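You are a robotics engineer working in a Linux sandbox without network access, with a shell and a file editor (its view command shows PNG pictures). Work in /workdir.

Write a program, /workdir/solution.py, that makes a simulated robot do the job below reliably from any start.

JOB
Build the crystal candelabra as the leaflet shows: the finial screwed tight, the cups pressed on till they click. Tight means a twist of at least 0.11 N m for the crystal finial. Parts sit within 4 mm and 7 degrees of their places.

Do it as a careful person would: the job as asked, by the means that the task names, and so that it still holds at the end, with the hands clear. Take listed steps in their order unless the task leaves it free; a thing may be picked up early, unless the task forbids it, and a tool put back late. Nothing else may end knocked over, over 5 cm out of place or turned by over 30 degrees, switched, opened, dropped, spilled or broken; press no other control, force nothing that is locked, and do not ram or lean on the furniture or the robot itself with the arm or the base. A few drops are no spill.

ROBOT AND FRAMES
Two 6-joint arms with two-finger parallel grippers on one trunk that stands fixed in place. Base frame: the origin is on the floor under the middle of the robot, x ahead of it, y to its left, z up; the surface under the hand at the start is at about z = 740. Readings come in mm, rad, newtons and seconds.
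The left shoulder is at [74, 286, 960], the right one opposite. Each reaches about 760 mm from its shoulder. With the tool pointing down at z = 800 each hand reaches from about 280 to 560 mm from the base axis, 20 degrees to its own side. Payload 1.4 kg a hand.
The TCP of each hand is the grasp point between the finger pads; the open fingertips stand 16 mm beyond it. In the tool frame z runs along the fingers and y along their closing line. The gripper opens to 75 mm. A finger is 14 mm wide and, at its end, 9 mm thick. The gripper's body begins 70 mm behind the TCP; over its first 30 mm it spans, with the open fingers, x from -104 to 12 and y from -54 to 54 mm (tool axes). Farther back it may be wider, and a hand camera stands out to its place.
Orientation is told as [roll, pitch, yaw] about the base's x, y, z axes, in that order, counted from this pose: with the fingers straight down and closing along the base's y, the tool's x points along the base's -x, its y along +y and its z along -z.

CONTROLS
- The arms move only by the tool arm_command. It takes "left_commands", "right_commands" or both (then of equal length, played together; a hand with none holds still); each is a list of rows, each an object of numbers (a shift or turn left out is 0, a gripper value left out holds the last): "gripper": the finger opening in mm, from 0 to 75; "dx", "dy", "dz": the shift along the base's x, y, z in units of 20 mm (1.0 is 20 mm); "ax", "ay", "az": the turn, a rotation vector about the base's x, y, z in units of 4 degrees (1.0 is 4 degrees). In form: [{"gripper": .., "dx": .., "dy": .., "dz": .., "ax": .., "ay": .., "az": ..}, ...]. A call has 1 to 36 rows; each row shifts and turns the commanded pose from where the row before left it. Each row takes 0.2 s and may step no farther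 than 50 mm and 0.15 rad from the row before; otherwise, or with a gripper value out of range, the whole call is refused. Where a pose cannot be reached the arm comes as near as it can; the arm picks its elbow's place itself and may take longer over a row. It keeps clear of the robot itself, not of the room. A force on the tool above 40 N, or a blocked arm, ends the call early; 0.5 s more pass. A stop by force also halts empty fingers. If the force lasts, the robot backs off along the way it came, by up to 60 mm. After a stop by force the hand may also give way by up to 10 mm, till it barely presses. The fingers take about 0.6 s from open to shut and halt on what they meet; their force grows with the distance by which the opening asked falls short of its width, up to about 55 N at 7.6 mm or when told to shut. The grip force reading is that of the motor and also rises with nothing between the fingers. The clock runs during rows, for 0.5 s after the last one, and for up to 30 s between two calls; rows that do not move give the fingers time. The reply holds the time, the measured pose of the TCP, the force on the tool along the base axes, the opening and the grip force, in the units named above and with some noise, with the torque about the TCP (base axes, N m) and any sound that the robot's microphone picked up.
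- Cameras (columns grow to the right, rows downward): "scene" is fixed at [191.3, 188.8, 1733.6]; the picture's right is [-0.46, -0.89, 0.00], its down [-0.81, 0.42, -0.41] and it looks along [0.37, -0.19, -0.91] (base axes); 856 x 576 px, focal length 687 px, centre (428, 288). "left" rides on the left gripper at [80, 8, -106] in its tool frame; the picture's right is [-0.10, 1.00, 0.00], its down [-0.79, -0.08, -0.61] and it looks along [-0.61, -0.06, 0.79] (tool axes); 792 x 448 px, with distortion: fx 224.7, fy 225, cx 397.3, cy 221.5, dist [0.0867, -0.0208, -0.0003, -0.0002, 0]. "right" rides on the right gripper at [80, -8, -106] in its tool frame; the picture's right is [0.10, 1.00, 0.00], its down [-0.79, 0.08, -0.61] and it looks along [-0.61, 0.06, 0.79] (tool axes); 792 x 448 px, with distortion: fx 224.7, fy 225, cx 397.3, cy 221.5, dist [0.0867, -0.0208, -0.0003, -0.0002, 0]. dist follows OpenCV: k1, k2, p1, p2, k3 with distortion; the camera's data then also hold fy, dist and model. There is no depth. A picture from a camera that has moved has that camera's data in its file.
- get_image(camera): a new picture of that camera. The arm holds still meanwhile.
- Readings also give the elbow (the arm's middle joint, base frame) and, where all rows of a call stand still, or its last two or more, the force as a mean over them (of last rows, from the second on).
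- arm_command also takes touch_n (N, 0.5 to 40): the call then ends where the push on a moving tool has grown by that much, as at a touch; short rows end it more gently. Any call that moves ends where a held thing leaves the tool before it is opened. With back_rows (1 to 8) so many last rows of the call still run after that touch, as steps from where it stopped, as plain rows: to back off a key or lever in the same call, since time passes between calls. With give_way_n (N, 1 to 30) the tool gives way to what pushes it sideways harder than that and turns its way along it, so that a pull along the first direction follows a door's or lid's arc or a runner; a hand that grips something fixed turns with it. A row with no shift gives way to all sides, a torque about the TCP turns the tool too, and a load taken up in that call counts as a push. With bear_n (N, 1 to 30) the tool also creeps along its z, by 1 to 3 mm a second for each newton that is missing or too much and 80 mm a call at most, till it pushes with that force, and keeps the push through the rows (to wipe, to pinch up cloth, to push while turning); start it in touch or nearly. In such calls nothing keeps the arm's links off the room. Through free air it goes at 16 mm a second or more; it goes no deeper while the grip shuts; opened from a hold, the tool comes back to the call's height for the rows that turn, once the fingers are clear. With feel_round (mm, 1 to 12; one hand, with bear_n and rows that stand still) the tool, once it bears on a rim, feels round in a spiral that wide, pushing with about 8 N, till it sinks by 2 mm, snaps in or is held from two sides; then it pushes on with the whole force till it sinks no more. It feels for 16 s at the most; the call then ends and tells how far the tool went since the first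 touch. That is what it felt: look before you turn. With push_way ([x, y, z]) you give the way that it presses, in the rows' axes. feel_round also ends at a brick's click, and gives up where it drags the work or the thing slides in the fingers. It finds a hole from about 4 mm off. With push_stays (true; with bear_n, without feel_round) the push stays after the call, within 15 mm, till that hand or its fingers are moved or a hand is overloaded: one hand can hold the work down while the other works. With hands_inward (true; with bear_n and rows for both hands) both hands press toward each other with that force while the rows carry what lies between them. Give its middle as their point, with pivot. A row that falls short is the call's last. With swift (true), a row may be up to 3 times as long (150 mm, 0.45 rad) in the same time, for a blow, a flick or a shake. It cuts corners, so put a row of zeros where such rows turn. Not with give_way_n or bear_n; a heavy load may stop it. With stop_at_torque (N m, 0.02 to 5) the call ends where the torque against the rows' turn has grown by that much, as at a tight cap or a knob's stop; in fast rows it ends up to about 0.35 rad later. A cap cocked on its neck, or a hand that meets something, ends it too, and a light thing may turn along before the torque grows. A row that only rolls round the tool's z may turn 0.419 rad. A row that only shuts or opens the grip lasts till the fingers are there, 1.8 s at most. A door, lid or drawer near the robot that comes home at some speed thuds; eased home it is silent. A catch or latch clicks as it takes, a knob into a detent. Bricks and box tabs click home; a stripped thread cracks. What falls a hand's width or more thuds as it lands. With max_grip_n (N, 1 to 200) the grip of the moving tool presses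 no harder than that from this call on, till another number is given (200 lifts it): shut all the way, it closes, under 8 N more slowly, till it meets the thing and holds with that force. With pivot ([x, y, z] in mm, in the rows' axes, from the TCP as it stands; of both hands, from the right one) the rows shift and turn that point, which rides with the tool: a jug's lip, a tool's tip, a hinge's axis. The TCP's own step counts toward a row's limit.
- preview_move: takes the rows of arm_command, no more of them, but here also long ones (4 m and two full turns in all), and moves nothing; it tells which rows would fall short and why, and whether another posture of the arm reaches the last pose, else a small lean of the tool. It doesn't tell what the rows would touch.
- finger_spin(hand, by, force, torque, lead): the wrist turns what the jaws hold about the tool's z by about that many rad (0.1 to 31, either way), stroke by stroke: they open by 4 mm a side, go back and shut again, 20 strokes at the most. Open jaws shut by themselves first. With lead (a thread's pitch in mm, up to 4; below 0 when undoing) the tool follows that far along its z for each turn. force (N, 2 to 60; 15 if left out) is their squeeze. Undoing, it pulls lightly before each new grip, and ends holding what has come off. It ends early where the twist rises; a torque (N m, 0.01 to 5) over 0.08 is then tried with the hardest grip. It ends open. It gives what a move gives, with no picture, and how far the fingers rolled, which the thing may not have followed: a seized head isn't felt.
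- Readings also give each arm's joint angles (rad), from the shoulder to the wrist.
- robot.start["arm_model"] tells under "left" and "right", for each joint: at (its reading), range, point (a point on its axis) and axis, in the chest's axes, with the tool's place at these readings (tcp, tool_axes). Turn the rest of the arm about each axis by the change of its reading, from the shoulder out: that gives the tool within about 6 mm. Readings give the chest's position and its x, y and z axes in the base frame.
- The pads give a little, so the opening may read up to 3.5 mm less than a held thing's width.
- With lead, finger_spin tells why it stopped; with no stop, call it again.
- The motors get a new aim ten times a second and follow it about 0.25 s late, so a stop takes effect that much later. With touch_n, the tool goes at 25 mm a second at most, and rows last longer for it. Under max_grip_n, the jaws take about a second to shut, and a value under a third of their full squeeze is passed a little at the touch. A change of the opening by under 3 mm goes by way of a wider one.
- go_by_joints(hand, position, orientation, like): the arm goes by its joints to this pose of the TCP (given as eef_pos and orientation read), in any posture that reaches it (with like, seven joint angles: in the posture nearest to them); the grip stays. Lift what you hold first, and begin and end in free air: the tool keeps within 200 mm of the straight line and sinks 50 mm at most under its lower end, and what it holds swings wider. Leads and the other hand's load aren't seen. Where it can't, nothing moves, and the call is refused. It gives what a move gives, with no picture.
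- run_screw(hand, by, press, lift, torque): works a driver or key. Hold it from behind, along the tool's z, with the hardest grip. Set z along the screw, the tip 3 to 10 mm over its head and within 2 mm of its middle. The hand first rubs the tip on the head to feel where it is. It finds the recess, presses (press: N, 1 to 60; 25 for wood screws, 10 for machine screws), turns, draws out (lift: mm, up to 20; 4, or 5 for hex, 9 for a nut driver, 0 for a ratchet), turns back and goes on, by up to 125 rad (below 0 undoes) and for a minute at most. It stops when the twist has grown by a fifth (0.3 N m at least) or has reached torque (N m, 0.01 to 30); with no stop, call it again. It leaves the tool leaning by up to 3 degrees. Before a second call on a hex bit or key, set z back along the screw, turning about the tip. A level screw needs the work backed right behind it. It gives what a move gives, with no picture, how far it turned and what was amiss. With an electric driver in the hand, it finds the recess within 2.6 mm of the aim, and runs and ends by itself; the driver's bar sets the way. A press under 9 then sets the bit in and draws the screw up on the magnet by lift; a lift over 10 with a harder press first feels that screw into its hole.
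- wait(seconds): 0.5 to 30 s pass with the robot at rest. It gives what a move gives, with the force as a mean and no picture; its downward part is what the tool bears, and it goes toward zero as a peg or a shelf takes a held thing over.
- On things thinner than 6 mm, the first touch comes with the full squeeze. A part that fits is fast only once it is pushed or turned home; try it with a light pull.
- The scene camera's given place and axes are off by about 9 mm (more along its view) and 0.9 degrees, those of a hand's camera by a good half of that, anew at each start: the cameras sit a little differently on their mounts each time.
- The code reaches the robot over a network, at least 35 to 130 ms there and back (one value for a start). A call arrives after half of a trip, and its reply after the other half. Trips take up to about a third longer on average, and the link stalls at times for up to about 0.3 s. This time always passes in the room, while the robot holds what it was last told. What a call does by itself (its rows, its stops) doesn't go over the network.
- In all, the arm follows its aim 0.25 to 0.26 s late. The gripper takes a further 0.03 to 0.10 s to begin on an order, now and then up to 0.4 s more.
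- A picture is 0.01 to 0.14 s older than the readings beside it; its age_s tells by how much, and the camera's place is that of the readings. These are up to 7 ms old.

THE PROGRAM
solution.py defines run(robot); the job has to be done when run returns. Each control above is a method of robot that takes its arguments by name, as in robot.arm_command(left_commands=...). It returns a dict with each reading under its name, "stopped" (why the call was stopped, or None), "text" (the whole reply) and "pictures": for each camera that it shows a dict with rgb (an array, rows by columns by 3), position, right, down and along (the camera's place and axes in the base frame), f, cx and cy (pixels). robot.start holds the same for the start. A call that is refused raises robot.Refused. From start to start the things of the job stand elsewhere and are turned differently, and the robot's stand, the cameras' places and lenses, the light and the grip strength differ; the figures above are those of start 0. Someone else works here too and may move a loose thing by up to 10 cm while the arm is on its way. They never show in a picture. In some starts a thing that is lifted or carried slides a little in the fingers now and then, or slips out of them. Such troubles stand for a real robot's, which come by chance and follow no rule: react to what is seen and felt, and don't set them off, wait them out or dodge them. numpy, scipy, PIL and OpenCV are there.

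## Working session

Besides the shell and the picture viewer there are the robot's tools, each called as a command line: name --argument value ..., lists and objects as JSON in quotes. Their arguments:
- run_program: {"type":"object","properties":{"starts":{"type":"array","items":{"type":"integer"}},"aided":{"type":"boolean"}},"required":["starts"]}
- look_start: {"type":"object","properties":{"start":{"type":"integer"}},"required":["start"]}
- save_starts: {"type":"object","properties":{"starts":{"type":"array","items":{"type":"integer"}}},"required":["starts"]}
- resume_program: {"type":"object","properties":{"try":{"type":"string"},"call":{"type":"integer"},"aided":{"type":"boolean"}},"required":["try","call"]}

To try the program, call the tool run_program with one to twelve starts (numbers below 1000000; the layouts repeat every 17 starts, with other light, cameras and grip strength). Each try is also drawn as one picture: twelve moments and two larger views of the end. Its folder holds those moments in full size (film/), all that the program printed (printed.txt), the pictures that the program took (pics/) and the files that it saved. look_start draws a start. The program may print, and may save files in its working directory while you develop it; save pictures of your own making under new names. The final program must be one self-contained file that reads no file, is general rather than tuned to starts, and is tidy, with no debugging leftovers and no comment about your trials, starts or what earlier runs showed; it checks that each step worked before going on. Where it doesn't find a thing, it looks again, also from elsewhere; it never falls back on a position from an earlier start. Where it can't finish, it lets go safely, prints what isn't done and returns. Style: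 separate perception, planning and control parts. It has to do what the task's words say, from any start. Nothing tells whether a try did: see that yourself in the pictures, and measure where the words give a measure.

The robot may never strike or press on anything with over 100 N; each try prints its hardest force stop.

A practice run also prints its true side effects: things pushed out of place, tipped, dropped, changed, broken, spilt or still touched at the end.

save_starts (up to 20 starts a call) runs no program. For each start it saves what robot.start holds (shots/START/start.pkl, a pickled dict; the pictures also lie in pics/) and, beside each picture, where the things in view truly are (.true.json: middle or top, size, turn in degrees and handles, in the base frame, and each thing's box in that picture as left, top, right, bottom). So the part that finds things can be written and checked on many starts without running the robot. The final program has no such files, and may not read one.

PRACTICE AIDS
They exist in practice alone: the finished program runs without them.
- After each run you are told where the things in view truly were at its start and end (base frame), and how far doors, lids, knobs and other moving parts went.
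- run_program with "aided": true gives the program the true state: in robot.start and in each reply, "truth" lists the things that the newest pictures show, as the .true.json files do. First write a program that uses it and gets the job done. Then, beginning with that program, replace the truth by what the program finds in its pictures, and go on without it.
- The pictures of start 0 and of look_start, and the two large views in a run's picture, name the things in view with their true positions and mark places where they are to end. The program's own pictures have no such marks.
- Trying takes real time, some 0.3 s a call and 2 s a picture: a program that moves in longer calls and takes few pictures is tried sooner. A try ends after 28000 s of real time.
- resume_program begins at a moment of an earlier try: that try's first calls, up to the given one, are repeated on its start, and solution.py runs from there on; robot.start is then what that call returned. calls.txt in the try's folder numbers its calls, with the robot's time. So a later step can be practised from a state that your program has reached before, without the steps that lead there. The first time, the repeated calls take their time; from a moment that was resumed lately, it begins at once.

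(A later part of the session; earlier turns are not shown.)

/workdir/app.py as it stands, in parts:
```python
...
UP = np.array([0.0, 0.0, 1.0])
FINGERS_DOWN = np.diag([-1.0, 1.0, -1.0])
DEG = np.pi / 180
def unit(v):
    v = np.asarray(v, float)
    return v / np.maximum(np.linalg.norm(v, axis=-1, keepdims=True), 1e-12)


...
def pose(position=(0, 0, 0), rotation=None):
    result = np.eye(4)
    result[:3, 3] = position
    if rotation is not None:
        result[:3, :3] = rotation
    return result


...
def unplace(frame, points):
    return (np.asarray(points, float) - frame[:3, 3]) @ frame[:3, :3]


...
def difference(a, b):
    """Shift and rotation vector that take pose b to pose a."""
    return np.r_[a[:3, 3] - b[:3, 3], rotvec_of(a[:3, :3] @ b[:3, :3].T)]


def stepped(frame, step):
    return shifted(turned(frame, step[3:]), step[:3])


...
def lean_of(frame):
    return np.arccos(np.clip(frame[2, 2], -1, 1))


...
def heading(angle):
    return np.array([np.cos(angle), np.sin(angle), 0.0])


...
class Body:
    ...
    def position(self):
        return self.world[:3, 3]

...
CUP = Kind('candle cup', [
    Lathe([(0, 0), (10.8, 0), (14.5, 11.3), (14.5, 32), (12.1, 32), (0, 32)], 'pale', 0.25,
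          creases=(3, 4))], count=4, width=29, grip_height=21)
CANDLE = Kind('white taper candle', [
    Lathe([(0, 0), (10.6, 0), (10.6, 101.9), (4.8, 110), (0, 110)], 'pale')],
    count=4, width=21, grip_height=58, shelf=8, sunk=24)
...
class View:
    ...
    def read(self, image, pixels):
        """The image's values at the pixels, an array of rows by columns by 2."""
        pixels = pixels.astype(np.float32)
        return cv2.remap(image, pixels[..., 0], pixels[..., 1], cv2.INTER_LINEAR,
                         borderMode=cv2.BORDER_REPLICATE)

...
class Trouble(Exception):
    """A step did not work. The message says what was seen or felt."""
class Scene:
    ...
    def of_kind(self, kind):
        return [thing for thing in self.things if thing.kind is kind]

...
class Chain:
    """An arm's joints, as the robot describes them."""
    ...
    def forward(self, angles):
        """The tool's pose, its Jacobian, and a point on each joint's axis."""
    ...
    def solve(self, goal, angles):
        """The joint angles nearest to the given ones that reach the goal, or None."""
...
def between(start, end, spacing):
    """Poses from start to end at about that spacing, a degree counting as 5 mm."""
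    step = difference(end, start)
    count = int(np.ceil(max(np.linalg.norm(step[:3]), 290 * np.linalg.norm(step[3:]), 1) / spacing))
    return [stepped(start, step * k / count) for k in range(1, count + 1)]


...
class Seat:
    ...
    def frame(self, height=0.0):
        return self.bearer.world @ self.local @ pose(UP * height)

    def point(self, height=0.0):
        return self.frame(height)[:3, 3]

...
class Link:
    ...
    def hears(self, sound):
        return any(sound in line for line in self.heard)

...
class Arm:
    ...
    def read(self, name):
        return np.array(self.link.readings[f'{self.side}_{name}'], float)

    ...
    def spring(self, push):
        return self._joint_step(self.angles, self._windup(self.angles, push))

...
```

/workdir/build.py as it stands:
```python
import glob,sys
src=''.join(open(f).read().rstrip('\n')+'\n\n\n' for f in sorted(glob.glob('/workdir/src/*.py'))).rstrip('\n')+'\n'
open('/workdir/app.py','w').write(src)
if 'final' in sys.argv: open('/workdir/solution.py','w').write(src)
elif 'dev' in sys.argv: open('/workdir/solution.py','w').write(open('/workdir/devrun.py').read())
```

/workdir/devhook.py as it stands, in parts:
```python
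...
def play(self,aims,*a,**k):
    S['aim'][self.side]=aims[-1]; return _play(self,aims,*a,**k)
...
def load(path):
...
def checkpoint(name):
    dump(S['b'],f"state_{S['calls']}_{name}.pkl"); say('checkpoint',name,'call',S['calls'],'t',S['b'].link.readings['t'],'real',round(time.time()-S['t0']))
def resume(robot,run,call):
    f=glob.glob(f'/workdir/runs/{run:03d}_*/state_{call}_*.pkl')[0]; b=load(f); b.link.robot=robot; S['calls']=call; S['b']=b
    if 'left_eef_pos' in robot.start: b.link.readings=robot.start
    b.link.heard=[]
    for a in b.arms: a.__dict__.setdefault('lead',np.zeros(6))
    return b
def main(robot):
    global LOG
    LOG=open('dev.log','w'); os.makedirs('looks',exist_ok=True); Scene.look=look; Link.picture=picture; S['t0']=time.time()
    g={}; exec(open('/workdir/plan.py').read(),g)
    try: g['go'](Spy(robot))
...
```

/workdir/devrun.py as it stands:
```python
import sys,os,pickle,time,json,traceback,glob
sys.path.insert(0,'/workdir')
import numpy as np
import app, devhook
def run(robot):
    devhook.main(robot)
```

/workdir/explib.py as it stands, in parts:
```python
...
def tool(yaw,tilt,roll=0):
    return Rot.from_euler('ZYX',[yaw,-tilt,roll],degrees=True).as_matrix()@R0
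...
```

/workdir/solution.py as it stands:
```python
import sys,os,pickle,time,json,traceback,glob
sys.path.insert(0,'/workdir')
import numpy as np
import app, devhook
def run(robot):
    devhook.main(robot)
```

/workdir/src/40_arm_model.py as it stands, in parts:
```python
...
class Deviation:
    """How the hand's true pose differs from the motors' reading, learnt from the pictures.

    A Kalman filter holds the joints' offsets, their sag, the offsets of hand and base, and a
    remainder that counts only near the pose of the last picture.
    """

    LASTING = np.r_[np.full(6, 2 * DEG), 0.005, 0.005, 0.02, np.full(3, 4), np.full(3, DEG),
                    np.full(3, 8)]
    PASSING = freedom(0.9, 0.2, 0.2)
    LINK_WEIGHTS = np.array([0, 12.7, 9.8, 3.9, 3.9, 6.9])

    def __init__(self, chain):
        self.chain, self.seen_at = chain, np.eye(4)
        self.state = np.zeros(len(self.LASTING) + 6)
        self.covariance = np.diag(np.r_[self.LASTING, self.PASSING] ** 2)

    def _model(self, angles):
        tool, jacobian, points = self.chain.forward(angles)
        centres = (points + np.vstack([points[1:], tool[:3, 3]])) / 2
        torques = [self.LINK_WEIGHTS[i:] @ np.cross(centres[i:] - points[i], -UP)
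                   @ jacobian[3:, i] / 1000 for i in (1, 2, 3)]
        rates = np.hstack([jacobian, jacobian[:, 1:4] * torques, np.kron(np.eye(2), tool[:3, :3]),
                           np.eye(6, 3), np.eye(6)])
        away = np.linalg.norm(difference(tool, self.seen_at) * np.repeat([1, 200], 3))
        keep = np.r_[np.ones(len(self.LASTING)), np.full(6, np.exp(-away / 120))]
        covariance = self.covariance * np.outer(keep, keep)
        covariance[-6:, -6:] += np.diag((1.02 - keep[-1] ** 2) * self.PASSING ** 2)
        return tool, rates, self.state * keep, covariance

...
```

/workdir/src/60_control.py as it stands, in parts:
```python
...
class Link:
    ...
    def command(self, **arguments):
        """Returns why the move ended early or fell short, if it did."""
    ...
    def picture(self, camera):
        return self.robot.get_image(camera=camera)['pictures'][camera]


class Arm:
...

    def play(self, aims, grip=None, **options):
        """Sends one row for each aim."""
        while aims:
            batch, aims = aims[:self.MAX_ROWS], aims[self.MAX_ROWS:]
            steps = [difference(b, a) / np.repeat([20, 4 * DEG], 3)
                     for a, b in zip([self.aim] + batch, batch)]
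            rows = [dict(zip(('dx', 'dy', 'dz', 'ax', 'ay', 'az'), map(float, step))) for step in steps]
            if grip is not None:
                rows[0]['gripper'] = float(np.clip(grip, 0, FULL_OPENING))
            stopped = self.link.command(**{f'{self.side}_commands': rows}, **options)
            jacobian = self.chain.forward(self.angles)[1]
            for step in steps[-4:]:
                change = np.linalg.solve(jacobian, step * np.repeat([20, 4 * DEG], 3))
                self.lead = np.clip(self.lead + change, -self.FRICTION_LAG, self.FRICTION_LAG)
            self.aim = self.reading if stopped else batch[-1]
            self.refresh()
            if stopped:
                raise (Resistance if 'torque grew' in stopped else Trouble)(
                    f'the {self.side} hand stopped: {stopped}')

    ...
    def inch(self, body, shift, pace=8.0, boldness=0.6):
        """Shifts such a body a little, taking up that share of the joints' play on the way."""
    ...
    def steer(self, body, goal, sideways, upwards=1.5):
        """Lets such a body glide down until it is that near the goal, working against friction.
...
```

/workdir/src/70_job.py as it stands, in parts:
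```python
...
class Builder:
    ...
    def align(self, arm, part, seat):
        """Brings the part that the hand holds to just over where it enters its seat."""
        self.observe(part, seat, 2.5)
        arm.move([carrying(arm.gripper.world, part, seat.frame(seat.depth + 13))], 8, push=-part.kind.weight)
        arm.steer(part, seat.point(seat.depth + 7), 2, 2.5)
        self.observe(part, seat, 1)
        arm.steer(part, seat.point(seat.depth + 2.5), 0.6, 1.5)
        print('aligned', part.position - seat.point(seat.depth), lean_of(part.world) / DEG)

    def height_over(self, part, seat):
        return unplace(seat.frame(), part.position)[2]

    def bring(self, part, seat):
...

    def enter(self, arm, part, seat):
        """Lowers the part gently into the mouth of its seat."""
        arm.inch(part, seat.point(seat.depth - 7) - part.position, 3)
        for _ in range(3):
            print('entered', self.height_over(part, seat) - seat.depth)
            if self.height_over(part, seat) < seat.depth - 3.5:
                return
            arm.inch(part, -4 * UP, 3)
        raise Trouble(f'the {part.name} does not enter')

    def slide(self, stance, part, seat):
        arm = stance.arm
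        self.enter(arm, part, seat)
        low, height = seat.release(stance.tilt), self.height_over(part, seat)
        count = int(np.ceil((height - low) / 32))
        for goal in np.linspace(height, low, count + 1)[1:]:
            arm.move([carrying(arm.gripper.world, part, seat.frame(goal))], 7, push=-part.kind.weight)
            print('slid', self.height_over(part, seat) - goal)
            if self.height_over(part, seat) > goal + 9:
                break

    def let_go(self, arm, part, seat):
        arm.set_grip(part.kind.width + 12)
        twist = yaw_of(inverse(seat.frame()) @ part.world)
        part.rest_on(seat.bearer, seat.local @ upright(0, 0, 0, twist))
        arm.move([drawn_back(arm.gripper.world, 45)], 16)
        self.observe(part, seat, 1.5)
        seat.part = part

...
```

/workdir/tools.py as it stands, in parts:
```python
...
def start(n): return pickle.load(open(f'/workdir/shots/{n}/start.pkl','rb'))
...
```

resume_program --try "022_start0" --call 329 --aided true

```text
start 0: the program ran to its end; ended at 689 s after 51 calls; force stops 0; side effects: none; picture: runs/023_start0/film.png
truly, at the start (base frame, mm): candelabra foot middle [495.0, -5.0, 838.0], turned -90.0 degrees; crystal ball bead middle [390.0, 295.0, 765.0], turned -90.0 degrees; rhinestone spacer middle [390.0, 220.0, 754.0], turned -90.0 degrees; pink barrel bead middle [390.0, 150.0, 770.0], turned -90.0 degrees; candelabra crown middle [540.0, 230.0, 770.0], turned -45.0 degrees; pink crystal drop middle [535.0, -150.0, 797.0], turned -90.0 degrees; white taper candle middle [610.0, -150.0, 811.0], turned -90.0 degrees; pink crystal drop middle [535.0, -205.0, 797.0], turned -90.0 degrees; white taper candle middle [610.0, -205.0, 811.0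], turned -90.0 degrees; pink crystal drop middle [535.0, -260.0, 797.0], turned -90.0 degrees; white taper candle middle [610.0, -260.0, 811.0], turned -90.0 degrees; pink crystal drop middle [535.0, -315.0, 797.0], turned -90.0 degrees; white taper candle middle [610.0, -315.0, 811.0], turned -90.0 degrees; crystal finial middle [383.0, -230.0, 767.0], turned 180.0 degrees; candle cup middle [455.0, -150.0, 764.0], turned 180.0 degrees; candle cup middle [455.0, -205.0, 764.0], turned 180.0 degrees
truly, at the end (base frame, mm): candelabra foot middle [494.0, -4.0, 838.0], turned -96.0 degrees; crystal ball bead middle [494.0, -5.0, 799.0], turned -117.0 degrees; rhinestone spacer middle [494.0, -5.0, 822.0], turned -87.0 degrees; pink barrel bead middle [494.0, -5.0, 851.0], turned -126.0 degrees; candelabra crown middle [494.0, -4.0, 894.0], turned -95.0 degrees; pink crystal drop middle [541.0, 36.0, 883.0], turned -130.0 degrees; white taper candle middle [609.0, -150.0, 811.0], turned -90.0 degrees; pink crystal drop middle [534.0, -49.0, 883.0], turned -33.0 degrees; white taper candle middle [609.0, -205.0, 811.0], turned -90.0 degrees; pink crystal drop middle [454.0, 44.0, 883.0], turned -61.0 degrees; white taper candle middle [609.0, -260.0, 811.0], turned -90.0 degrees; pink crystal drop middle [447.0, -43.0, 883.0], turned -74.0 degrees; white taper candle middle [609.0, -315.0, 811.0], turned -90.0 degrees; crystal finial middle [494.0, -4.0, 936.0], turned 149.0 degrees; candle cup middle [579.0, -12.0, 915.0], turned 130.0 degrees; candle cup middle [455.0, -205.0, 764.0], turned 180.0 degrees
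candle cup right [40. 68. 17.] 3.14
aligned [ 0.1 -0.3  2.1] 0.3276749007574104
checkpoint cupover call 346 t 665.5 real 30
1 [0.5 0.4 0.2] [-0.7 -0.5  1.3] [494.0, -5.0, 838.0] 0 [579.0, -11.0, 916.0] 1 []
2 [-0.1  0.6 -0.8] [ 0.2 -0.3  2. ] [494.0, -4.0, 838.0] 0 [579.0, -12.0, 915.0] 1 ['heard: snap']
3 [ 0.2  0.1 -1.1] [5.8 2.  3.1] [494.0, -4.0, 838.0] 0 [579.0, -12.0, 915.0] 1 ['heard: snap']
4 [-0.9  1.1 -1.7] [-5.2 -3.2  2. ] [494.0, -4.0, 838.0] 0 [579.0, -12.0, 915.0] 1 ['heard: snap']
5 [-0.9  1.2 -1.8] [-0.6 -1.   4.2] [494.0, -4.0, 838.0] 0 [579.0, -12.0, 915.0] 1 ['heard: snap']
6 [-0.9  1.1 -1.6] [3.4 1.9 7.6] [494.0, -4.0, 838.0] 0 [579.0, -12.0, 915.0] 1 ['heard: snap']
7 [-1.3  1.3 -1.8] [4.9 1.5 7.5] [494.0, -4.0, 838.0] 0 [579.0, -12.0, 915.0] 1 ['heard: snap']
8 [-1.2  1.  -3.2] [-3.9 -2.7  6.2] [494.0, -4.0, 838.0] 0 [579.0, -12.0, 915.0] 1 ['heard: snap']
9 [-1.2  0.9 -2.9] [1.3 0.5 8.9] [494.0, -4.0, 838.0] 0 [579.0, -12.0, 915.0] 1 ['heard: snap']
10 [-2.   1.  -3.9] [-3.6 -2.2  7.9] [494.0, -4.0, 838.0] 0 [579.0, -12.0, 915.0] 1 ['heard: snap']
11 [-2.4  0.9 -4.5] [-4.1 -2.9  8. ] [494.0, -4.0, 838.0] 0 [579.0, -12.0, 915.0] 1 ['heard: snap']
12 [-2.5  0.6 -4.7] [-2.2 -2.3 10. ] [494.0, -4.0, 838.0] 0 [579.0, -12.0, 915.0] 1 ['heard: snap']
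13 [-3.1  0.3 -5.2] [-3.4 -2.6 10.5] [494.0, -4.0, 838.0] 0 [579.0, -12.0, 915.0] 1 ['heard: snap']
14 [-3.3  0.2 -5.6] [-2.3 -2.2 11.3] [494.0, -4.0, 838.0] 0 [579.0, -12.0, 915.0] 1 ['heard: snap']
checkpoint cup call 380 t 688.5 real 88
checkpoint end call 380 t 688.5 real 88
```

```bash
cd /workdir; python3 - <<'E'
p='src/70_job.py'; s=open(p).read()
s=s.replace('''    def let_go(self''','''    def press(self, arm, part, seat):
        """Presses a cup on its pin, harder and harder until it has clicked."""
        self.link.heard = []
        self.enter(arm, part, seat)
        rest = arm.aim
        for push in (3, 6, 9, 12):
            arm.play(between(arm.aim, stepped(rest, arm.spring(push)), 8))
            clicked = self.link.hears('snap') or self.link.hears('click')
            print('press', push, unplace(seat.frame(), part.position), self.link.heard)
            if clicked and push > 5:
                break
        arm.play(between(arm.aim, rest, 14))
        if not clicked:
            raise Trouble('the cup does not click')

    def let_go(self''')
open(p,'w').write(s)
E
cat > plan.py <<'E'
from devhook import *
def go(robot):
    b=resume(robot,23,380)
    def nxt(kind):
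        seat=max([s for s in b.seats if s.kind is kind and s.part is None],key=lambda s:np.linalg.norm(s.point()[:2]))
        return min([t for t in b.scene.of_kind(kind) if t.parent is None],key=lambda t:np.linalg.norm(t.position[:2])),seat
    for k in range(3):
        part,seat=nxt(CUP)
        st=b.bring(part,seat); b.press(st.arm,part,seat); b.let_go(st.arm,part,seat); checkpoint('cup')
    for k in range(4):
        part,seat=nxt(CANDLE)
        st=b.bring(part,seat); b.slide(st,part,seat); b.let_go(st.arm,part,seat); checkpoint('candle')
E
python3 build.py dev
```

```text
(no output)
```

resume_program --try "023_start0" --call 380 --aided true

```text
start 0: the program ran to its end; ended at 851 s after 102 calls; force stops 0; side effects: cand taper0 is still touched; picture: runs/024_start0/film.png
truly, at the start (base frame, mm): candelabra foot middle [495.0, -5.0, 838.0], turned -90.0 degrees; crystal ball bead middle [390.0, 295.0, 765.0], turned -90.0 degrees; rhinestone spacer middle [390.0, 220.0, 754.0], turned -90.0 degrees; pink barrel bead middle [390.0, 150.0, 770.0], turned -90.0 degrees; candelabra crown middle [540.0, 230.0, 770.0], turned -45.0 degrees; pink crystal drop middle [535.0, -150.0, 797.0], turned -90.0 degrees; white taper candle middle [610.0, -150.0, 811.0], turned -90.0 degrees; pink crystal drop middle [535.0, -205.0, 797.0], turned -90.0 degrees; white taper candle middle [610.0, -205.0, 811.0], turned -90.0 degrees; pink crystal drop middle [535.0, -260.0, 797.0], turned -90.0 degrees; white taper candle middle [610.0, -260.0, 811.0], turned -90.0 degrees; pink crystal drop middle [535.0, -315.0, 797.0], turned -90.0 degrees; white taper candle middle [610.0, -315.0, 811.0], turned -90.0 degrees; crystal finial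 middle [383.0, -230.0, 767.0], turned 180.0 degrees; candle cup middle [455.0, -150.0, 764.0], turned 180.0 degrees; candle cup middle [455.0, -205.0, 764.0], turned 180.0 degrees
truly, at the end (base frame, mm): candelabra foot middle [494.0, -4.0, 838.0], turned -96.0 degrees; crystal ball bead middle [494.0, -5.0, 799.0], turned -117.0 degrees; rhinestone spacer middle [494.0, -5.0, 822.0], turned -87.0 degrees; pink barrel bead middle [494.0, -5.0, 851.0], turned -126.0 degrees; candelabra crown middle [494.0, -4.0, 894.0], turned -95.0 degrees; pink crystal drop middle [541.0, 37.0, 883.0], turned -130.0 degrees; white taper candle middle [581.0, -9.0, 985.0], turned -74.0 degrees; pink crystal drop middle [534.0, -49.0, 883.0], turned -33.0 degrees; white taper candle middle [609.0, -205.0, 811.0], turned -90.0 degrees; pink crystal drop middle [455.0, 45.0, 883.0], turned -61.0 degrees; white taper candle middle [609.0, -260.0, 811.0], turned -90.0 degrees; pink crystal drop middle [447.0, -43.0, 883.0], turned -74.0 degrees; white taper candle middle [609.0, -315.0, 811.0], turned -90.0 degrees; crystal finial middle [494.0, -4.0, 936.0], turned 149.0 degrees; candle cup middle [579.0, -12.0, 915.0], turned 126.0 degrees; candle cup middle [502.0, 81.0, 915.0], turned 173.0 degrees
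candle cup right [35. 61. 53.] 2.72
aligned [0.3 0.1 2.4] 0.3215027692133409
entered -5.4805789595061345
press 3 [-0.2 -0.3 -0.6] ['heard: snap']
press 6 [-0.6 -0.7 -1.8] ['heard: snap']
checkpoint cup call 407 t 732.8 real 59
candle cup right [30. 53. 38.] 2.26
aligned [0.  0.1 3.1] 1.0918233261272756
entered -0.33662970291255156
entered -6.060134778472215
press 3 [-1.2 -0.8 -0.6] ['heard: snap']
press 6 [-1.5 -0.9 -1.1] ['heard: snap']
checkpoint cup call 432 t 773.2 real 104
candle cup right [30. -3. 41.] 1.49
aligned [-0.2 -0.2  1.1] 0.7693580937529809
entered 0.1672024366360736
entered -0.6299837229387562
entered -6.199939997272502
press 3 [-0.9 -0.5 -0.3] ['heard: snap']
press 6 [-0.8 -0.9 -1.2] ['heard: snap']
checkpoint cup call 460 t 813.8 real 159
white taper candle right [55.  3. 17.] 3.02
aligned [-0.  -0.1  1.1] 0.5023018162820829
entered -0.09253026046830826
entered -0.4905730626694016
entered -0.5933506632729788
Traceback (most recent call last):
  File "/workdir/devhook.py", line 97, in main
    try: g['go'](Spy(robot))
         ~~~~~~~^^^^^^^^^^^^
  File "<string>", line 12, in go
  File "/workdir/app.py", line 1636, in slide
    self.enter(arm, part, seat)
    ~~~~~~~~~~^^^^^^^^^^^^^^^^^
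  File "/workdir/app.py", line 1632, in enter
    raise Trouble(f'the {part.name} does not enter')
app.Trouble: the white taper candle does not enter

checkpoint end call 482 t 850.5 real 202
```

```bash
cd /workdir; cut -c1-190 runs/024_start0/dev.log | grep -v "^     foot" | sed -n '/checkpoint cup call 432/,$p' | grep -v "^  File\|^    [a-z~^]" | head -90
```

```text
## checkpoint cup call 432 t 773.2 real 104
## candle cup right [30. -3. 41.] 1.49
433 t778.4 r n11 d[ -19.3 -213.6 -138.6   -1.5   -1.2  -44.7] at[ 454.2 -314.6  825.2] lag[-1.4  2.5 -2.3  0.3 -0.5  2.2] F[2.5, 0.1, 0.3] T[0.03, 0.06, 0.03] w48.9 g0.1   
434 t780.3 l n6 d[-83.6  95.6  -0.5   0.5   1.    2.1] at[297.2  96.2 991. ] lag[ 2.9 -0.1  1.8  0.3 -0.2 -0.2] F[0.6, -1.5, 0.9] T[0.02, 0.0, 0.03] w74.9 g0.1   
  LOOK 9 cpu0.7 r q0.68/713 d[ 1.9 -0.2 -0.8  0.7 -0.1  0.3]
     candle cup 0.74/104 moved[ 2.8 -0.6 -0.   0.   0.   0. ] +-[0.3 0.2 0.  0.  0.  0. ] at[ 460.1 -318.7  746.7] lean0.0 err[-118.9 -303.7 -151. ] true[579.0, -12.0, 915.0] tilt0 yaw126.0
436 t783.3 r n7 d[ -2.5   1.3 -55.6  -0.2   1.2   0.2] at[ 451.6 -314.9  770.2] lag[-1.5  0.9 -1.7  0.6 -0.6  1.8] F[1.0, 0.0, 1.0] T[0.01, 0.06, 0.02] w48.9 g0.1   
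437 t784.4 r n2 d[ 7.2 -1.1  1.7 -0.  -0.7 -0.1] at[ 456.9 -315.9  769.2] lag[-3.3  0.9 -4.4  0.6 -0.   1.9] F[-0.6, 0.6, 1.0] T[0.0, -0.04, 0.03] w48.9 g0.0   
438 t785.4 r n2 d[-2.6  0.1  1.1  0.   0.  -0. ] at[ 456.1 -316.6  769.2] lag[-1.6  0.2 -5.4  0.5 -0.1  1.8] F[2.5, -0.1, -0.5] T[0.0, 0.04, -0.01] w48.9 g0.0   
439 t786.8 r n1 d[0. 0. 0. 0. 0. 0.] at[ 455.8 -316.1  769. ] lag[-1.9  0.7 -5.6  0.6  0.   1.9] F[0.4, 0.7, -0.8] T[0.02, 0.02, 0.0] w28.1 g35.9 {'max_grip_n': 40.0}  
440 t788.5 r n5 d[ 0.1  0.3 24.   0.5 -0.3  1.7] at[ 452.5 -316.3  789.3] lag[-5.3  0.1 -9.4  0.4  0.5  1.5] F[-0.7, -0.1, -1.6] T[0.01, -0.05, -0.05] w28.1 g35.5   
441 t793.6 r n21 d[-41.9 321.8 150.4   1.   -0.1  41.8] at[410.9   5.5 943.6] lag[-5.   0.1 -5.4 -0.   0.7  1.5] F[-2.8, -2.5, -2.1] T[0.02, 0.02, 0.0] w28.1 g35.2   
  LOOK 10 cpu1.3 l q0.72/667 d[-0.5  0.6  0.6  0.2  0.1 -0.2] r q0.73/1097 d[ 0.4 -0.6  0.1 -0.2  0.   0.1]
     candle cup 0.73/13 0.82/101 moved[ 0.2 -0.2  0.6  0.1  0.3  0. ] +-[0.3 0.4 0.2 0.4 0.4 0. ] at[409.4   0.6 919.6] lean1.0 err[-92.6 -76.8  21.9] true[502.0, 81.0, 915.0] tilt0 yaw173.0
     crown 0.70/138 0.73/283 moved[-0.5  0.  -0.3 -0.1 -0.1 -0.1] +-[0.2 0.2 0.2 0.1 0.1 0.1] at[494.7  -6.9 871.3] lean0.2 err[0.5 0.7 0.4] true[494.0, -4.0, 894.0] tilt0 yaw-95.0
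444 t796.4 r n2 d[-4.2 -0.3 -6.4 -0.2 -0.6  1.7] at[408.7   3.6 934.1] lag[-2.9 -1.5 -8.6 -0.2  0.8  1.1] F[1.5, 1.0, -0.2] T[-0.04, 0.05, -0.02] w28.1 g35.1   
445 t797.5 r n2 d[ 5.5  0.7 -1.1  0.1 -0.1 -0.4] at[412.2   4.7 937.1] lag[-4.9 -1.1 -4.5  0.2  0.5  1.6] F[-0.2, -1.1, -0.9] T[-0.03, 0.0, 0.04] w28.1 g35.2   
  LOOK 11 cpu1.7 l q0.72/650 d[-0.1  0.  -0.1  0.   0.  -0. ] r q0.71/1091 d[-0.4  0.6 -0.4 -0.1  0.   0.1]
     candle cup 0.56/13 0.81/102 moved[-0.2 -0.2  0.1  0.   0.   0. ] +-[0.3 0.4 0.2 0.3 0.3 0. ] at[410.3   0.3 912.8] lean0.4 err[-92.  -77.3  15.1] true[502.0, 81.0, 915.0] tilt0 yaw173.0
     crown 0.69/134 0.71/276 moved[-0.2 -0.1  0.  -0.  -0.1 -0. ] +-[0.2 0.2 0.2 0.1 0.1 0.1] at[494.6  -6.9 871.3] lean0.2 err[0.3 0.7 0.4] true[494.0, -4.0, 894.0] tilt0 yaw-95.0
448 t800.7 r n2 d[-1.9 -2.1 -5.8 -0.6  0.7 -0. ] at[411.9   4.9 934. ] lag[-3.3  1.2 -1.8  0.5 -0.   1.7] F[0.0, -0.2, 0.3] T[-0.04, 0.02, -0.01] w28.1 g35.5   
449 t801.7 r n2 d[-0.3 -1.2 -3.6 -0.3  0.4 -0.1] at[411.6   4.  928.8] lag[-3.3  1.5 -3.4  0.7  0.1  1.7] F[-0.5, 0.2, 0.0] T[0.01, -0.02, 0.0] w28.1 g35.4   
450 t802.8 r n2 d[ 1.5  0.9  6.6  0.6 -0.7 -0. ] at[411.9   3.9 929.7] lag[-4.5  0.5 -9.1  0.   0.8  1.8] F[-0.1, 0.3, -0.7] T[0.03, -0.01, -0.02] w28.1 g35.0   
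## aligned [-0.2 -0.2  1.1] 0.7693580937529809
451 t804.4 r n5 d[ 1.2  1.1 -9.4 -0.7  0.8  0. ] at[412.2   4.  928.8] lag[-5.4 -0.5 -0.6  0.7  0.1  1.8] F[-1.2, -0.4, 1.3] T[0.0, -0.02, -0.03] w28.1 g34.8   
## entered 0.1672024366360736
452 t805.6 r n3 d[ 0.3  0.2 -3.8 -0.3  0.3  0. ] at[412.2   3.7 928. ] lag[-5.7 -1.   2.4  0.8  0.1  1.7] F[-2.7, -1.0, 1.7] T[0.02, 0.0, -0.01] w28.1 g35.3   
## entered -0.6299837229387562
453 t806.9 r n3 d[ 0.1  0.1 -4.  -0.3  0.4  0. ] at[411.9   3.8 922.4] lag[-6.1 -1.   0.8  0.6  0.2  1.8] F[-2.9, -1.1, 1.7] T[0.03, -0.27, -0.02] w28.1 g35.1   ['heard: snap']
## entered -6.199939997272502
454 t808.1 r n3 d[ -7.2  -6.3 -12.9  -2.    2.2  -0. ] at[411.5   4.  922. ] lag[ 0.6  5.4 13.3  2.5 -1.9  1.8] F[-0.7, -0.9, 5.8] T[0.02, -0.23, -0.02] w28.1 g34.7   
## press 3 [-0.9 -0.5 -0.3] ['heard: snap']
455 t809.2 r n2 d[ -7.4  -6.6 -12.2  -2.    2.2  -0. ] at[411.6   3.6 921.1] lag[ 8.2 11.6 24.6  4.4 -4.   1.8] F[-1.3, -0.6, 9.1] T[0.02, -0.22, -0.04] w28.1 g35.6   
## press 6 [-0.8 -0.9 -1.2] ['heard: snap']
456 t810.4 r n3 d[14.6 12.9 25.1  3.9 -4.5  0. ] at[411.7   4.1 922.5] lag[-6.3 -0.7  0.9  0.6  0.2  1.8] F[-1.9, -1.5, 3.6] T[0.0, -0.22, -0.03] w28.1 g35.5   
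457 t811.9 r n1 d[0. 0. 0. 0. 0. 0.] at[411.4   4.2 922.9] lag[-6.6 -0.6  1.3  0.7  0.3  1.8] F[-0.7, 0.0, 0.9] T[0.01, 0.02, -0.03] w41.1 g0.0   
458 t813.8 r n6 d[-21.7 -17.4  45.8   0.8   0.1   1.9] at[394.1 -10.5 959.6] lag[-2.2  2.1 -7.8  0.4  0.3  1.5] F[-2.4, -1.3, -1.0] T[-0.01, -0.04, 0.02] w41.1 g0.1   
  LOOK 12 cpu1.1 l q0.71/682 d[-0.5  0.3  0.1 -0.   0.   0. ] r q0.72/1050 d[-0.2  0.3 -0.  -0.  -0.1  0. ]
     candle cup 0.63/60 0.73/101 moved[-0.3 -0.1  0.  -0.  -0.1 -0. ] +-[0.3 0.3 0.2 0.4 0.4 0. ] at[409.7  -0.5 897.9] lean0.1 err[-92.8 -77.9   0.2] true[502.0, 81.0, 915.0] tilt0 yaw173.0
     crown 0.65/118 0.72/240 moved[-0.1 -0.  -0.   0.1 -0.1 -0. ] +-[0.2 0.2 0.2 0.1 0.1 0.1] at[494.6  -6.9 871.3] lean0.1 err[0.2 0.7 0.4] true[494.0, -4.0, 894.0] tilt0 yaw-95.0
## checkpoint cup call 460 t 813.8 real 159
## white taper candle right [55.  3. 17.] 3.02
461 t820.2 r n16 d[ 211.8 -137.8 -101.2    9.5  -24.5  -40.2] at[ 605.1 -149.2  863.4] lag[-3.   1.2 -2.8 -0.3 -0.2  1.8] F[-0.7, 0.8, 0.4] T[-0.01, 0.03, -0.02] w41.1 g0.1   
462 t822.8 l n9 d[239.5  31.8  22.2   2.1  -1.2 -30.7] at[ 534.3  127.9 1014.9] lag[ 0.5 -0.2  3.6  0.3 -0.3  0.1] F[-6.1, 0.8, -4.1] T[-0.01, -0.05, 0.03] w74.9 g0.0   
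463 t823.7 r n1 d[ 1.5  1.3  8.9  0.2 -0.4 -0.1] at[ 604.2 -149.1  863.3] lag[ -5.4   0.  -11.8  -0.4   0.5   1.8] F[0.6, 0.1, -0.8] T[0.01, -0.02, 0.0] w41.1 g0.1   
  LOOK 13 cpu0.5 r q0.71/632 d[ 0.3 -0.6  0.4 -0.1  0.1  0.1]
     white taper candle 0.81/68 moved[ 0.8  0.7 -0.   0.   0.   0. ] +-[1.1 0.2 0.  0.  0.  0. ] at[ 611.3 -151.6  754.7] lean0.0 err[1.8 2.  0. ] true[609.0, -150.0, 811.0] tilt0 yaw-90.0
465 t826.5 r n7 d[ -1.5  -0.5 -58.7  -0.2   0.3   0.1] at[ 605.8 -148.6  814.2] lag[-2.3  1.  -2.2 -0.  -0.5  1.8] F[0.4, -0.2, 0.8] T[0.01, 0.03, -0.01] w41.1 g0.0   
466 t827.7 r n3 d[ 6.6  0.5  4.6  0.3 -0.9 -0.2] at[ 609.5 -147.9  815.2] lag[-5.1  1.2 -5.9 -0.2 -0.   1.8] F[-1.3, -0.8, 0.3] T[0.03, 0.0, 0.0] w41.1 g0.0   
467 t829.7 r n1 d[0. 0. 0. 0. 0. 0.] at[ 611.1 -147.6  816.6] lag[-3.5  1.5 -4.5 -0.2 -0.2  1.8] F[0.4, -0.4, 0.7] T[-0.01, 0.01, 0.01] w19.8 g32.8 {'max_grip_n': 40.0}  
468 t832.0 r n8 d[-2.4  2.2 50.8 -0.1 -0.5  1.9] at[ 607.1 -147.2  857.4] lag[ -5.1  -0.3 -14.5  -0.5   1.    1.5] F[0.9, 0.6, -1.2] T[-0.01, -0.01, -0.04] w19.8 g33.1   
469 t836.5 r n15 d[-33.1 137.6 138.4  -0.2   1.   12.1] at[ 575.8  -10.6 1002.6] lag[-3.3 -1.3 -7.6 -0.4  0.   1.8] F[-1.9, -1.9, -1.8] T[0.04, -0.02, 0.01] w19.8 g33.3   
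  LOOK 14 cpu1.0 l q0.71/826 d[ 0.5 -0.3  0.1 -0.  -0.   0. ] r q0.73/355 d[ 0.2 -0.7  0.2  0.2 -0.1  0.3]
     white taper candle 0.77/32 0.78/64 moved[-1.5 -1.4  0.8 -0.7  0.4  0. ] +-[0.4 0.2 0.2 0.3 0.4 0. ] at[573.4 -16.  939.4] lean1.5 err[ 0.4  1.5 -0.3] true[574.0, -12.0, 996.0] tilt2 yaw
     crown 0.74/177 0.74/34 moved[ 0.   0.  -0.2 -0.1 -0.  -0. ] +-[0.2 0.3 0.2 0.2 0.1 0.1] at[494.   -7.6 871.1] lean0.1 err[0.2 0.7 0.1] true[494.0, -4.0, 894.0] tilt0 yaw-95.0
472 t839.1 r n2 d[ 3.4 -1.  -4.3  1.1 -1.2  1.7] at[577.5  -9.2 994.8] lag[ -5.    1.1 -11.2  -0.8   0.8   1.5] F[0.8, 0.7, 0.4] T[-0.02, 0.04, -0.06] w19.8 g32.7   
473 t840.1 r n2 d[ 4.5  0.4  3.9  0.4 -0.6 -0.2] at[581.3 -10.8 997.4] lag[ -5.6  -0.9 -12.5  -0.7   0.8   1.6] F[-4.8, -2.4, -1.7] T[-0.02, -0.02, -0.05] w19.8 g32.9   
  LOOK 15 cpu1.1 l q0.71/816 d[-0.1 -0.4 -0.1 -0.  -0.   0. ] r q0.67/353 d[-0.4  0.6  0.   0.1 -0.1  0.2]
     white taper candle 0.78/33 0.77/63 moved[-0.4 -0.3  0.5 -0.2 -0.   0. ] +-[0.3 0.2 0.2 0.2 0.2 0. ] at[579.  -14.5 934.6] lean0.2 err[ 0.2  0.4 -0. ] true[579.0, -10.0, 991.0] tilt1 yaw
     crown 0.74/178 0.59/35 moved[-0.   0.1 -0.1 -0.2 -0.  -0. ] +-[0.2 0.3 0.2 0.2 0.1 0.1] at[493.8  -8.  871. ] lean0.1 err[0.1 0.8 0.1] true[494.0, -4.0, 894.0] tilt0 yaw-95.0
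476 t843.0 r n3 d[-2.6  1.7 -7.8 -0.5  0.8  0.3] at[580.5  -8.1 997.7] lag[-3.8  0.1 -4.4 -0.2 -0.1  1.8] F[-2.0, -1.6, -1.3] T[0.01, -0.03, 0.02] w19.8 g32.6   
477 t844.0 r n2 d[ 0.7 -3.5 -4.1 -0.3  0.4 -0.3] at[581.  -10.8 992.9] lag[-4.   0.9 -5.1 -0.4 -0.   1.9] F[-1.1, 0.4, -1.1] T[0.03, -0.03, -0.03] w19.8 g33.3   
478 t845.0 r n2 d[ 0.2  1.6  7.4  0.4 -0.7  0.1] at[581.2 -10.4 993.3] lag[ -4.   -0.3 -12.1  -0.7   0.6   1.8] F[-1.2, -0.5, -0.7] T[-0.01, -0.01, 0.06] w19.8 g33.1   
## aligned [-0.  -0.1  1.1] 0.5023018162820829
479 t846.7 r n5 d[ 1.5  0.9 -9.1 -0.4  0.7  0. ] at[582.3  -9.3 992.1] lag[-4.4 -0.1 -4.3 -0.3  0.   1.9] F[-2.9, -1.6, -0.2] T[-0.04, -0.01, 0.03] w19.8 g33.3   
## entered -0.09253026046830826
480 t848.0 r n3 d[ 0.6  0.4 -3.3 -0.1  0.2 -0. ] at[582.2  -8.8 991.7] lag[-5.1  0.  -1.4 -0.2 -0.2  1.9] F[-3.3, -2.2, -0.2] T[0.0, 0.04, 0.02] w19.8 g33.1   
## entered -0.4905730626694016
481 t849.2 r n3 d[ 0.4  0.2 -3.9 -0.2  0.3 -0. ] at[582.3  -8.8 991.6] lag[-5.3 -0.2  2.4 -0.  -0.5  1.9] F[-1.9, -1.4, 1.9] T[-0.06, 0.11, 0.04] w19.8 g32.7   
## entered -0.5933506632729788
482 t850.5 r n3 d[ 0.3  0.2 -4.  -0.2  0.3 -0. ] at[583.   -9.2 991.7] lag[-5.  -0.8  6.5  0.1 -0.8  1.8] F[-1.7, -1.9, 3.1] T[-0.04, 0.18, 0.03] w19.8 g32.8   
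## Traceback (most recent call last):
         ~~~~~~~^^^^^^^^^^^^
app.Trouble: the white taper candle does not enter

## checkpoint end call 482 t 850.5 real 202
```

```bash
cd /workdir; cat > t11.py <<'E'
from devhook import *
import re
from tools import start
st=start(0); ch={s:Chain(st,s) for s in('left','right')}
rows=[]
for run in (13,14,19,20,22,23,24):
    d=glob.glob(f'runs/{run:03d}_*')[0]
    R={c:(k,r) for c,k,r in pickle.load(open(d+'/replies.pkl','rb'))}
    q={}; s={'left':np.zeros(6),'right':np.zeros(6)}; last={}; J={}
    for line in open(d+'/dev.log'):
        m=re.match(r'(\d+) t[\d.]+ ([lr]) ',line)
        if m and int(m[1]) in R:
            h={'l':'left','r':'right'}[m[2]]; r=R[int(m[1])][1]
            rd=pose(r[h+'_eef_pos'],Rotation.from_euler('xyz',r[h+'_orientation']).as_matrix()@FINGERS_DOWN)
            a=np.array(r[h+'_joint angles'])[ch[h].used]; t,j,_=ch[h].forward(a)
            a=a+np.linalg.solve(j,difference(rd,t))
            if h in q: s[h]=np.clip(s[h]+(a-q[h])/0.0008,-1,1)
            q[h]=a; J[h]=j
        if line.startswith('  LOOK'):
            for c,v in re.findall(r'([lr]) q[\d./]+ d\[([^\]]+)\]',line):
                h={'l':'left','r':'right'}[c]; v=np.array(v.split(),float)
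                if h in q:
                    if h in last and np.abs(q[h]-last[h][0]).max()<0.08 and np.abs(q[h]-last[h][0]).max()>0:
                        t=J[h][:3,0]; rows.append((run,h,s[h][:3]-last[h][1][:3],v[:3]@unit(t),np.linalg.norm(t),v[2],v[:3]@np.cross(unit(t),UP)))
                    last[h]=(q[h],s[h].copy())
for r in rows: print(r[0],r[1][0],r[2],*[f'{x:.2f}' for x in r[3:]])
E
export OMP_NUM_THREADS=1 OPENBLAS_NUM_THREADS=1; python3 t11.py
```

```text
13 l [-2. -2.  2.] 1.00 529.15 -0.70 0.02
13 l [-2.   -0.83  0.  ] 1.80 527.91 -0.50 -0.07
13 l [-0.27  0.    0.  ] 0.06 534.18 -0.00 0.08
14 l [0. 0. 0.] -0.22 534.05 0.20 0.04
14 r [ 0. -2.  2.] -0.53 523.16 -0.90 -0.11
19 r [0. 0. 2.] 0.84 582.23 0.10 -0.15
20 r [ 0. -2.  2.] -0.45 532.31 -0.70 -0.01
20 r [-0.08 -2.    2.  ] 0.20 517.50 -0.50 -0.23
22 r [-2. -2.  0.] 0.34 517.31 -0.10 -0.24
22 r [-1.2  0.   2. ] -0.03 460.99 -0.00 0.22
22 r [-2.   -0.51  0.  ] 0.72 592.27 0.20 -0.06
24 r [-2.  0.  2.] 0.49 583.81 -0.30 -0.11
24 r [-2.  2.  2.] 1.66 479.52 1.00 0.49
24 r [-2.  2.  0.] 0.72 465.88 -0.40 0.09
24 r [-2.    0.51  0.  ] 0.72 595.83 0.00 -0.06
```

```bash
cd /workdir; python3 - <<'E'
p='src/40_arm_model.py'; s=open(p).read()
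s=s.replace('''    A Kalman filter holds the joints' offsets, their sag, the offsets of hand and base, and a
    remainder that counts only near the pose of the last picture.
    """

    LASTING = np.r_[np.full(6, 2 * DEG), 0.005, 0.005, 0.02, np.full(3, 4), np.full(3, DEG),
                    np.full(3, 8)]''','''    A Kalman filter holds the big joints' backlash, the joints' offsets, their sag, the offsets of
    hand and base, and a remainder that counts only near the pose of the last picture. Flanks
    tells for each big joint, from -1 to 1, on which side of its backlash it stands.
    """

    BACKLASH = np.array([1.0, 0.6, 0.5]) / 1000
    LASTING = np.r_[0.6 * BACKLASH, np.full(6, 2 * DEG), 0.005, 0.005, 0.02, np.full(3, 4),
                    np.full(3, DEG), np.full(3, 8)]''')
s=s.replace('''        self.chain, self.seen_at = chain, np.eye(4)
        self.state = np.zeros(len(self.LASTING) + 6)
''','''        self.chain, self.seen_at, self.flanks = chain, np.eye(4), np.zeros(3)
        self.state = np.r_[self.BACKLASH, np.zeros(len(self.LASTING) + 3)]
''')
s=s.replace('''        rates = np.hstack([jacobian, jacobian[:, 1:4] * torques, np.kron(np.eye(2), tool[:3, :3]),
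                           np.eye(6, 3), np.eye(6)])''','''        rates = np.hstack([-jacobian[:, :3] * self.flanks, jacobian, jacobian[:, 1:4] * torques,
                           np.kron(np.eye(2), tool[:3, :3]), np.eye(6, 3), np.eye(6)])''')
open(p,'w').write(s)
p='src/60_control.py'; s=open(p).read()
old=s[s.index("            stopped = self.link.command("):s.index("            self.aim = self.reading if stopped")]
new='''            before = self.reading
            stopped = self.link.command(**{f'{self.side}_commands': rows}, **options)
            self._track_play(np.array(steps[-4:]) * np.repeat([20, 4 * DEG], 3), difference(self.reading, before))
'''
s=s.replace(old,new)
s=s.replace('''    def play(self, aims''','''    def _track_play(self, last_steps, motion):
        """Keeps up with how far each joint's aim leads it, and with the flanks of the backlash."""
        jacobian, deviation = self.chain.forward(self.angles)[1], self.deviation
        for change in np.linalg.solve(jacobian, last_steps.T).T:
            self.lead = np.clip(self.lead + change, -self.FRICTION_LAG, self.FRICTION_LAG)
        if np.linalg.norm(motion[:3]) < 12 and np.linalg.norm(motion[3:]) < 2 * DEG:
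            change = np.linalg.solve(jacobian[:3, :3], motion[:3])
            deviation.flanks = np.clip(deviation.flanks + change / deviation.BACKLASH, -1, 1)
        else:
            deviation.flanks = (self.lead / self.FRICTION_LAG)[:3]

    def play(self, aims''')
open(p,'w').write(s)
p='src/70_job.py'; s=open(p).read()
old=s[s.index("    def enter(self"):s.index("    def slide(self")]
new='''    def enter(self, arm, part, seat):
        """Lowers the part into the mouth of its seat. On the rim, it feels round with a light touch."""
        arm.steer(part, seat.point(seat.depth + 3), 0.6, 2.2)
        print('aligned', part.position - seat.point(seat.depth), lean_of(part.world) / DEG)
        offsets = [np.zeros(3)] * 8 + [(1.4 + 0.08 * k) * heading(0.55 * k) for k in range(20)]
        for k, offset in enumerate(offsets):
            sideways = (seat.point(seat.depth) + offset - part.position) * (1, 1, 0)
            arm.inch(part, sideways - 3 * UP * (k < 6), boldness=0.5)
            print('entered', (part.position - seat.point(seat.depth)))
            if self.height_over(part, seat) < seat.depth - 3:
                return
        raise Trouble(f'the {part.name} does not enter')

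'''
s=s.replace(old,new)
s=s.replace('''        arm.steer(part, seat.point(seat.depth + 2.5), 0.6, 1.5)
        print('aligned', part.position - seat.point(seat.depth), lean_of(part.world) / DEG)
''','')
open(p,'w').write(s)
p='devhook.py'; s=open(p).read()
s=s.replace("    for a in b.arms: a.__dict__.setdefault('lead',np.zeros(6))\n","""    for a in b.arms:
        d=a.deviation
        if 'flanks' not in d.__dict__:
            import scipy.linalg
            d.flanks=np.zeros(3); d.state=np.r_[d.BACKLASH,d.state]; d.covariance=scipy.linalg.block_diag(np.diag(d.LASTING[:3]**2),d.covariance)
""")
open(p,'w').write(s)
s=open('plan.py').read()
s=s.replace("resume(robot,23,380)","resume(robot,24,460)").replace("range(3)","range(0)")
open('plan.py','w').write(s)
E
python3 build.py dev
```

```text
(no output)
```

resume_program --try "024_start0" --call 460 --aided true

```text
start 0: the program ran to its end; ended at 993 s after 114 calls; force stops 0; side effects: none; picture: runs/025_start0/film.png
truly, at the start (base frame, mm): candelabra foot middle [495.0, -5.0, 838.0], turned -90.0 degrees; crystal ball bead middle [390.0, 295.0, 765.0], turned -90.0 degrees; rhinestone spacer middle [390.0, 220.0, 754.0], turned -90.0 degrees; pink barrel bead middle [390.0, 150.0, 770.0], turned -90.0 degrees; candelabra crown middle [540.0, 230.0, 770.0], turned -45.0 degrees; pink crystal drop middle [535.0, -150.0, 797.0], turned -90.0 degrees; white taper candle middle [610.0, -150.0, 811.0], turned -90.0 degrees; pink crystal drop middle [535.0, -205.0, 797.0], turned -90.0 degrees; white taper candle middle [610.0, -205.0, 811.0], turned -90.0 degrees; pink crystal drop middle [535.0, -260.0, 797.0], turned -90.0 degrees; white taper candle middle [610.0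, -260.0, 811.0], turned -90.0 degrees; pink crystal drop middle [535.0, -315.0, 797.0], turned -90.0 degrees; white taper candle middle [610.0, -315.0, 811.0], turned -90.0 degrees; crystal finial middle [383.0, -230.0, 767.0], turned 180.0 degrees; candle cup middle [455.0, -150.0, 764.0], turned 180.0 degrees; candle cup middle [455.0, -205.0, 764.0], turned 180.0 degrees
truly, at the end (base frame, mm): candelabra foot middle [494.0, -4.0, 838.0], turned -96.0 degrees; crystal ball bead middle [494.0, -5.0, 799.0], turned -117.0 degrees; rhinestone spacer middle [494.0, -5.0, 822.0], turned -87.0 degrees; pink barrel bead middle [494.0, -5.0, 851.0], turned -126.0 degrees; candelabra crown middle [494.0, -4.0, 894.0], turned -95.0 degrees; pink crystal drop middle [541.0, 37.0, 883.0], turned -130.0 degrees; white taper candle middle [579.0, -11.0, 966.0], turned -73.0 degrees; pink crystal drop middle [535.0, -50.0, 883.0], turned -33.0 degrees; white taper candle middle [502.0, 81.0, 966.0], turned -45.0 degrees; pink crystal drop middle [456.0, 44.0, 883.0], turned -57.0 degrees; white taper candle middle [591.0, -7.0, 759.0], turned 158.0 degrees; pink crystal drop middle [447.0, -43.0, 883.0], turned -74.0 degrees; white taper candle middle [487.0, 163.0, 759.0], turned -24.0 degrees; crystal finial middle [494.0, -4.0, 936.0], turned 149.0 degrees; candle cup middle [579.0, -12.0, 915.0], turned 126.0 degrees; candle cup middle [502.0, 81.0, 915.0], turned 173.0 degrees
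white taper candle right [55.  3. 17.] 3.02
aligned [-0.5 -0.2  0.8] 0.5444063301927257
entered [-0.1 -0.   1.5]
entered [1.4 1.1 0.1]
entered [-0.7  0.1 -4.7]
slid 3.633537062903643
checkpoint candle call 489 t 857.7 real 56
white taper candle right [ 50. -14.  29.] 2.48
aligned [0.  0.3 3.3] 0.44034141457050396
entered [0.1 0.4 2.2]
entered [-0.1  0.1 -0.6]
entered [-0.1 -0.1 -3.1]
slid 3.734364724954445
checkpoint candle call 518 t 903.2 real 104
white taper candle right [ 50. -32.  26.] 2.51
aligned [ 0.3 -0.1  3.8] 0.8177889318972872
entered [1.2 0.1 2.1]
entered [ 0.2 -0.8 -2. ]
entered [-0.3 -0.3 -5.4]
slid 0.24498665481257997
checkpoint candle call 551 t 952.4 real 162
white taper candle right [50. 10. 41.] 1.91
aligned [-0.3 -0.5  1.3] 0.7282170220440252
entered [-0.1 -0.8 -2.6]
entered [ 1.  -0.4 -4.4]
slid 0.9454080157836919
Traceback (most recent call last):
  File "/workdir/devhook.py", line 101, in main
    try: g['go'](Spy(robot))
         ~~~~~~~^^^^^^^^^^^^
  File "<string>", line 12, in go
  File "/workdir/app.py", line 1677, in let_go
    self.observe(part, seat, 1.5)
    ~~~~~~~~~~~~^^^^^^^^^^^^^^^^^
  File "/workdir/app.py", line 1606, in observe
    raise Trouble(f'the {part.name} is not seen in the hand')
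app.Trouble: the white taper candle is not seen in the hand

checkpoint end call 574 t 993.0 real 214
```

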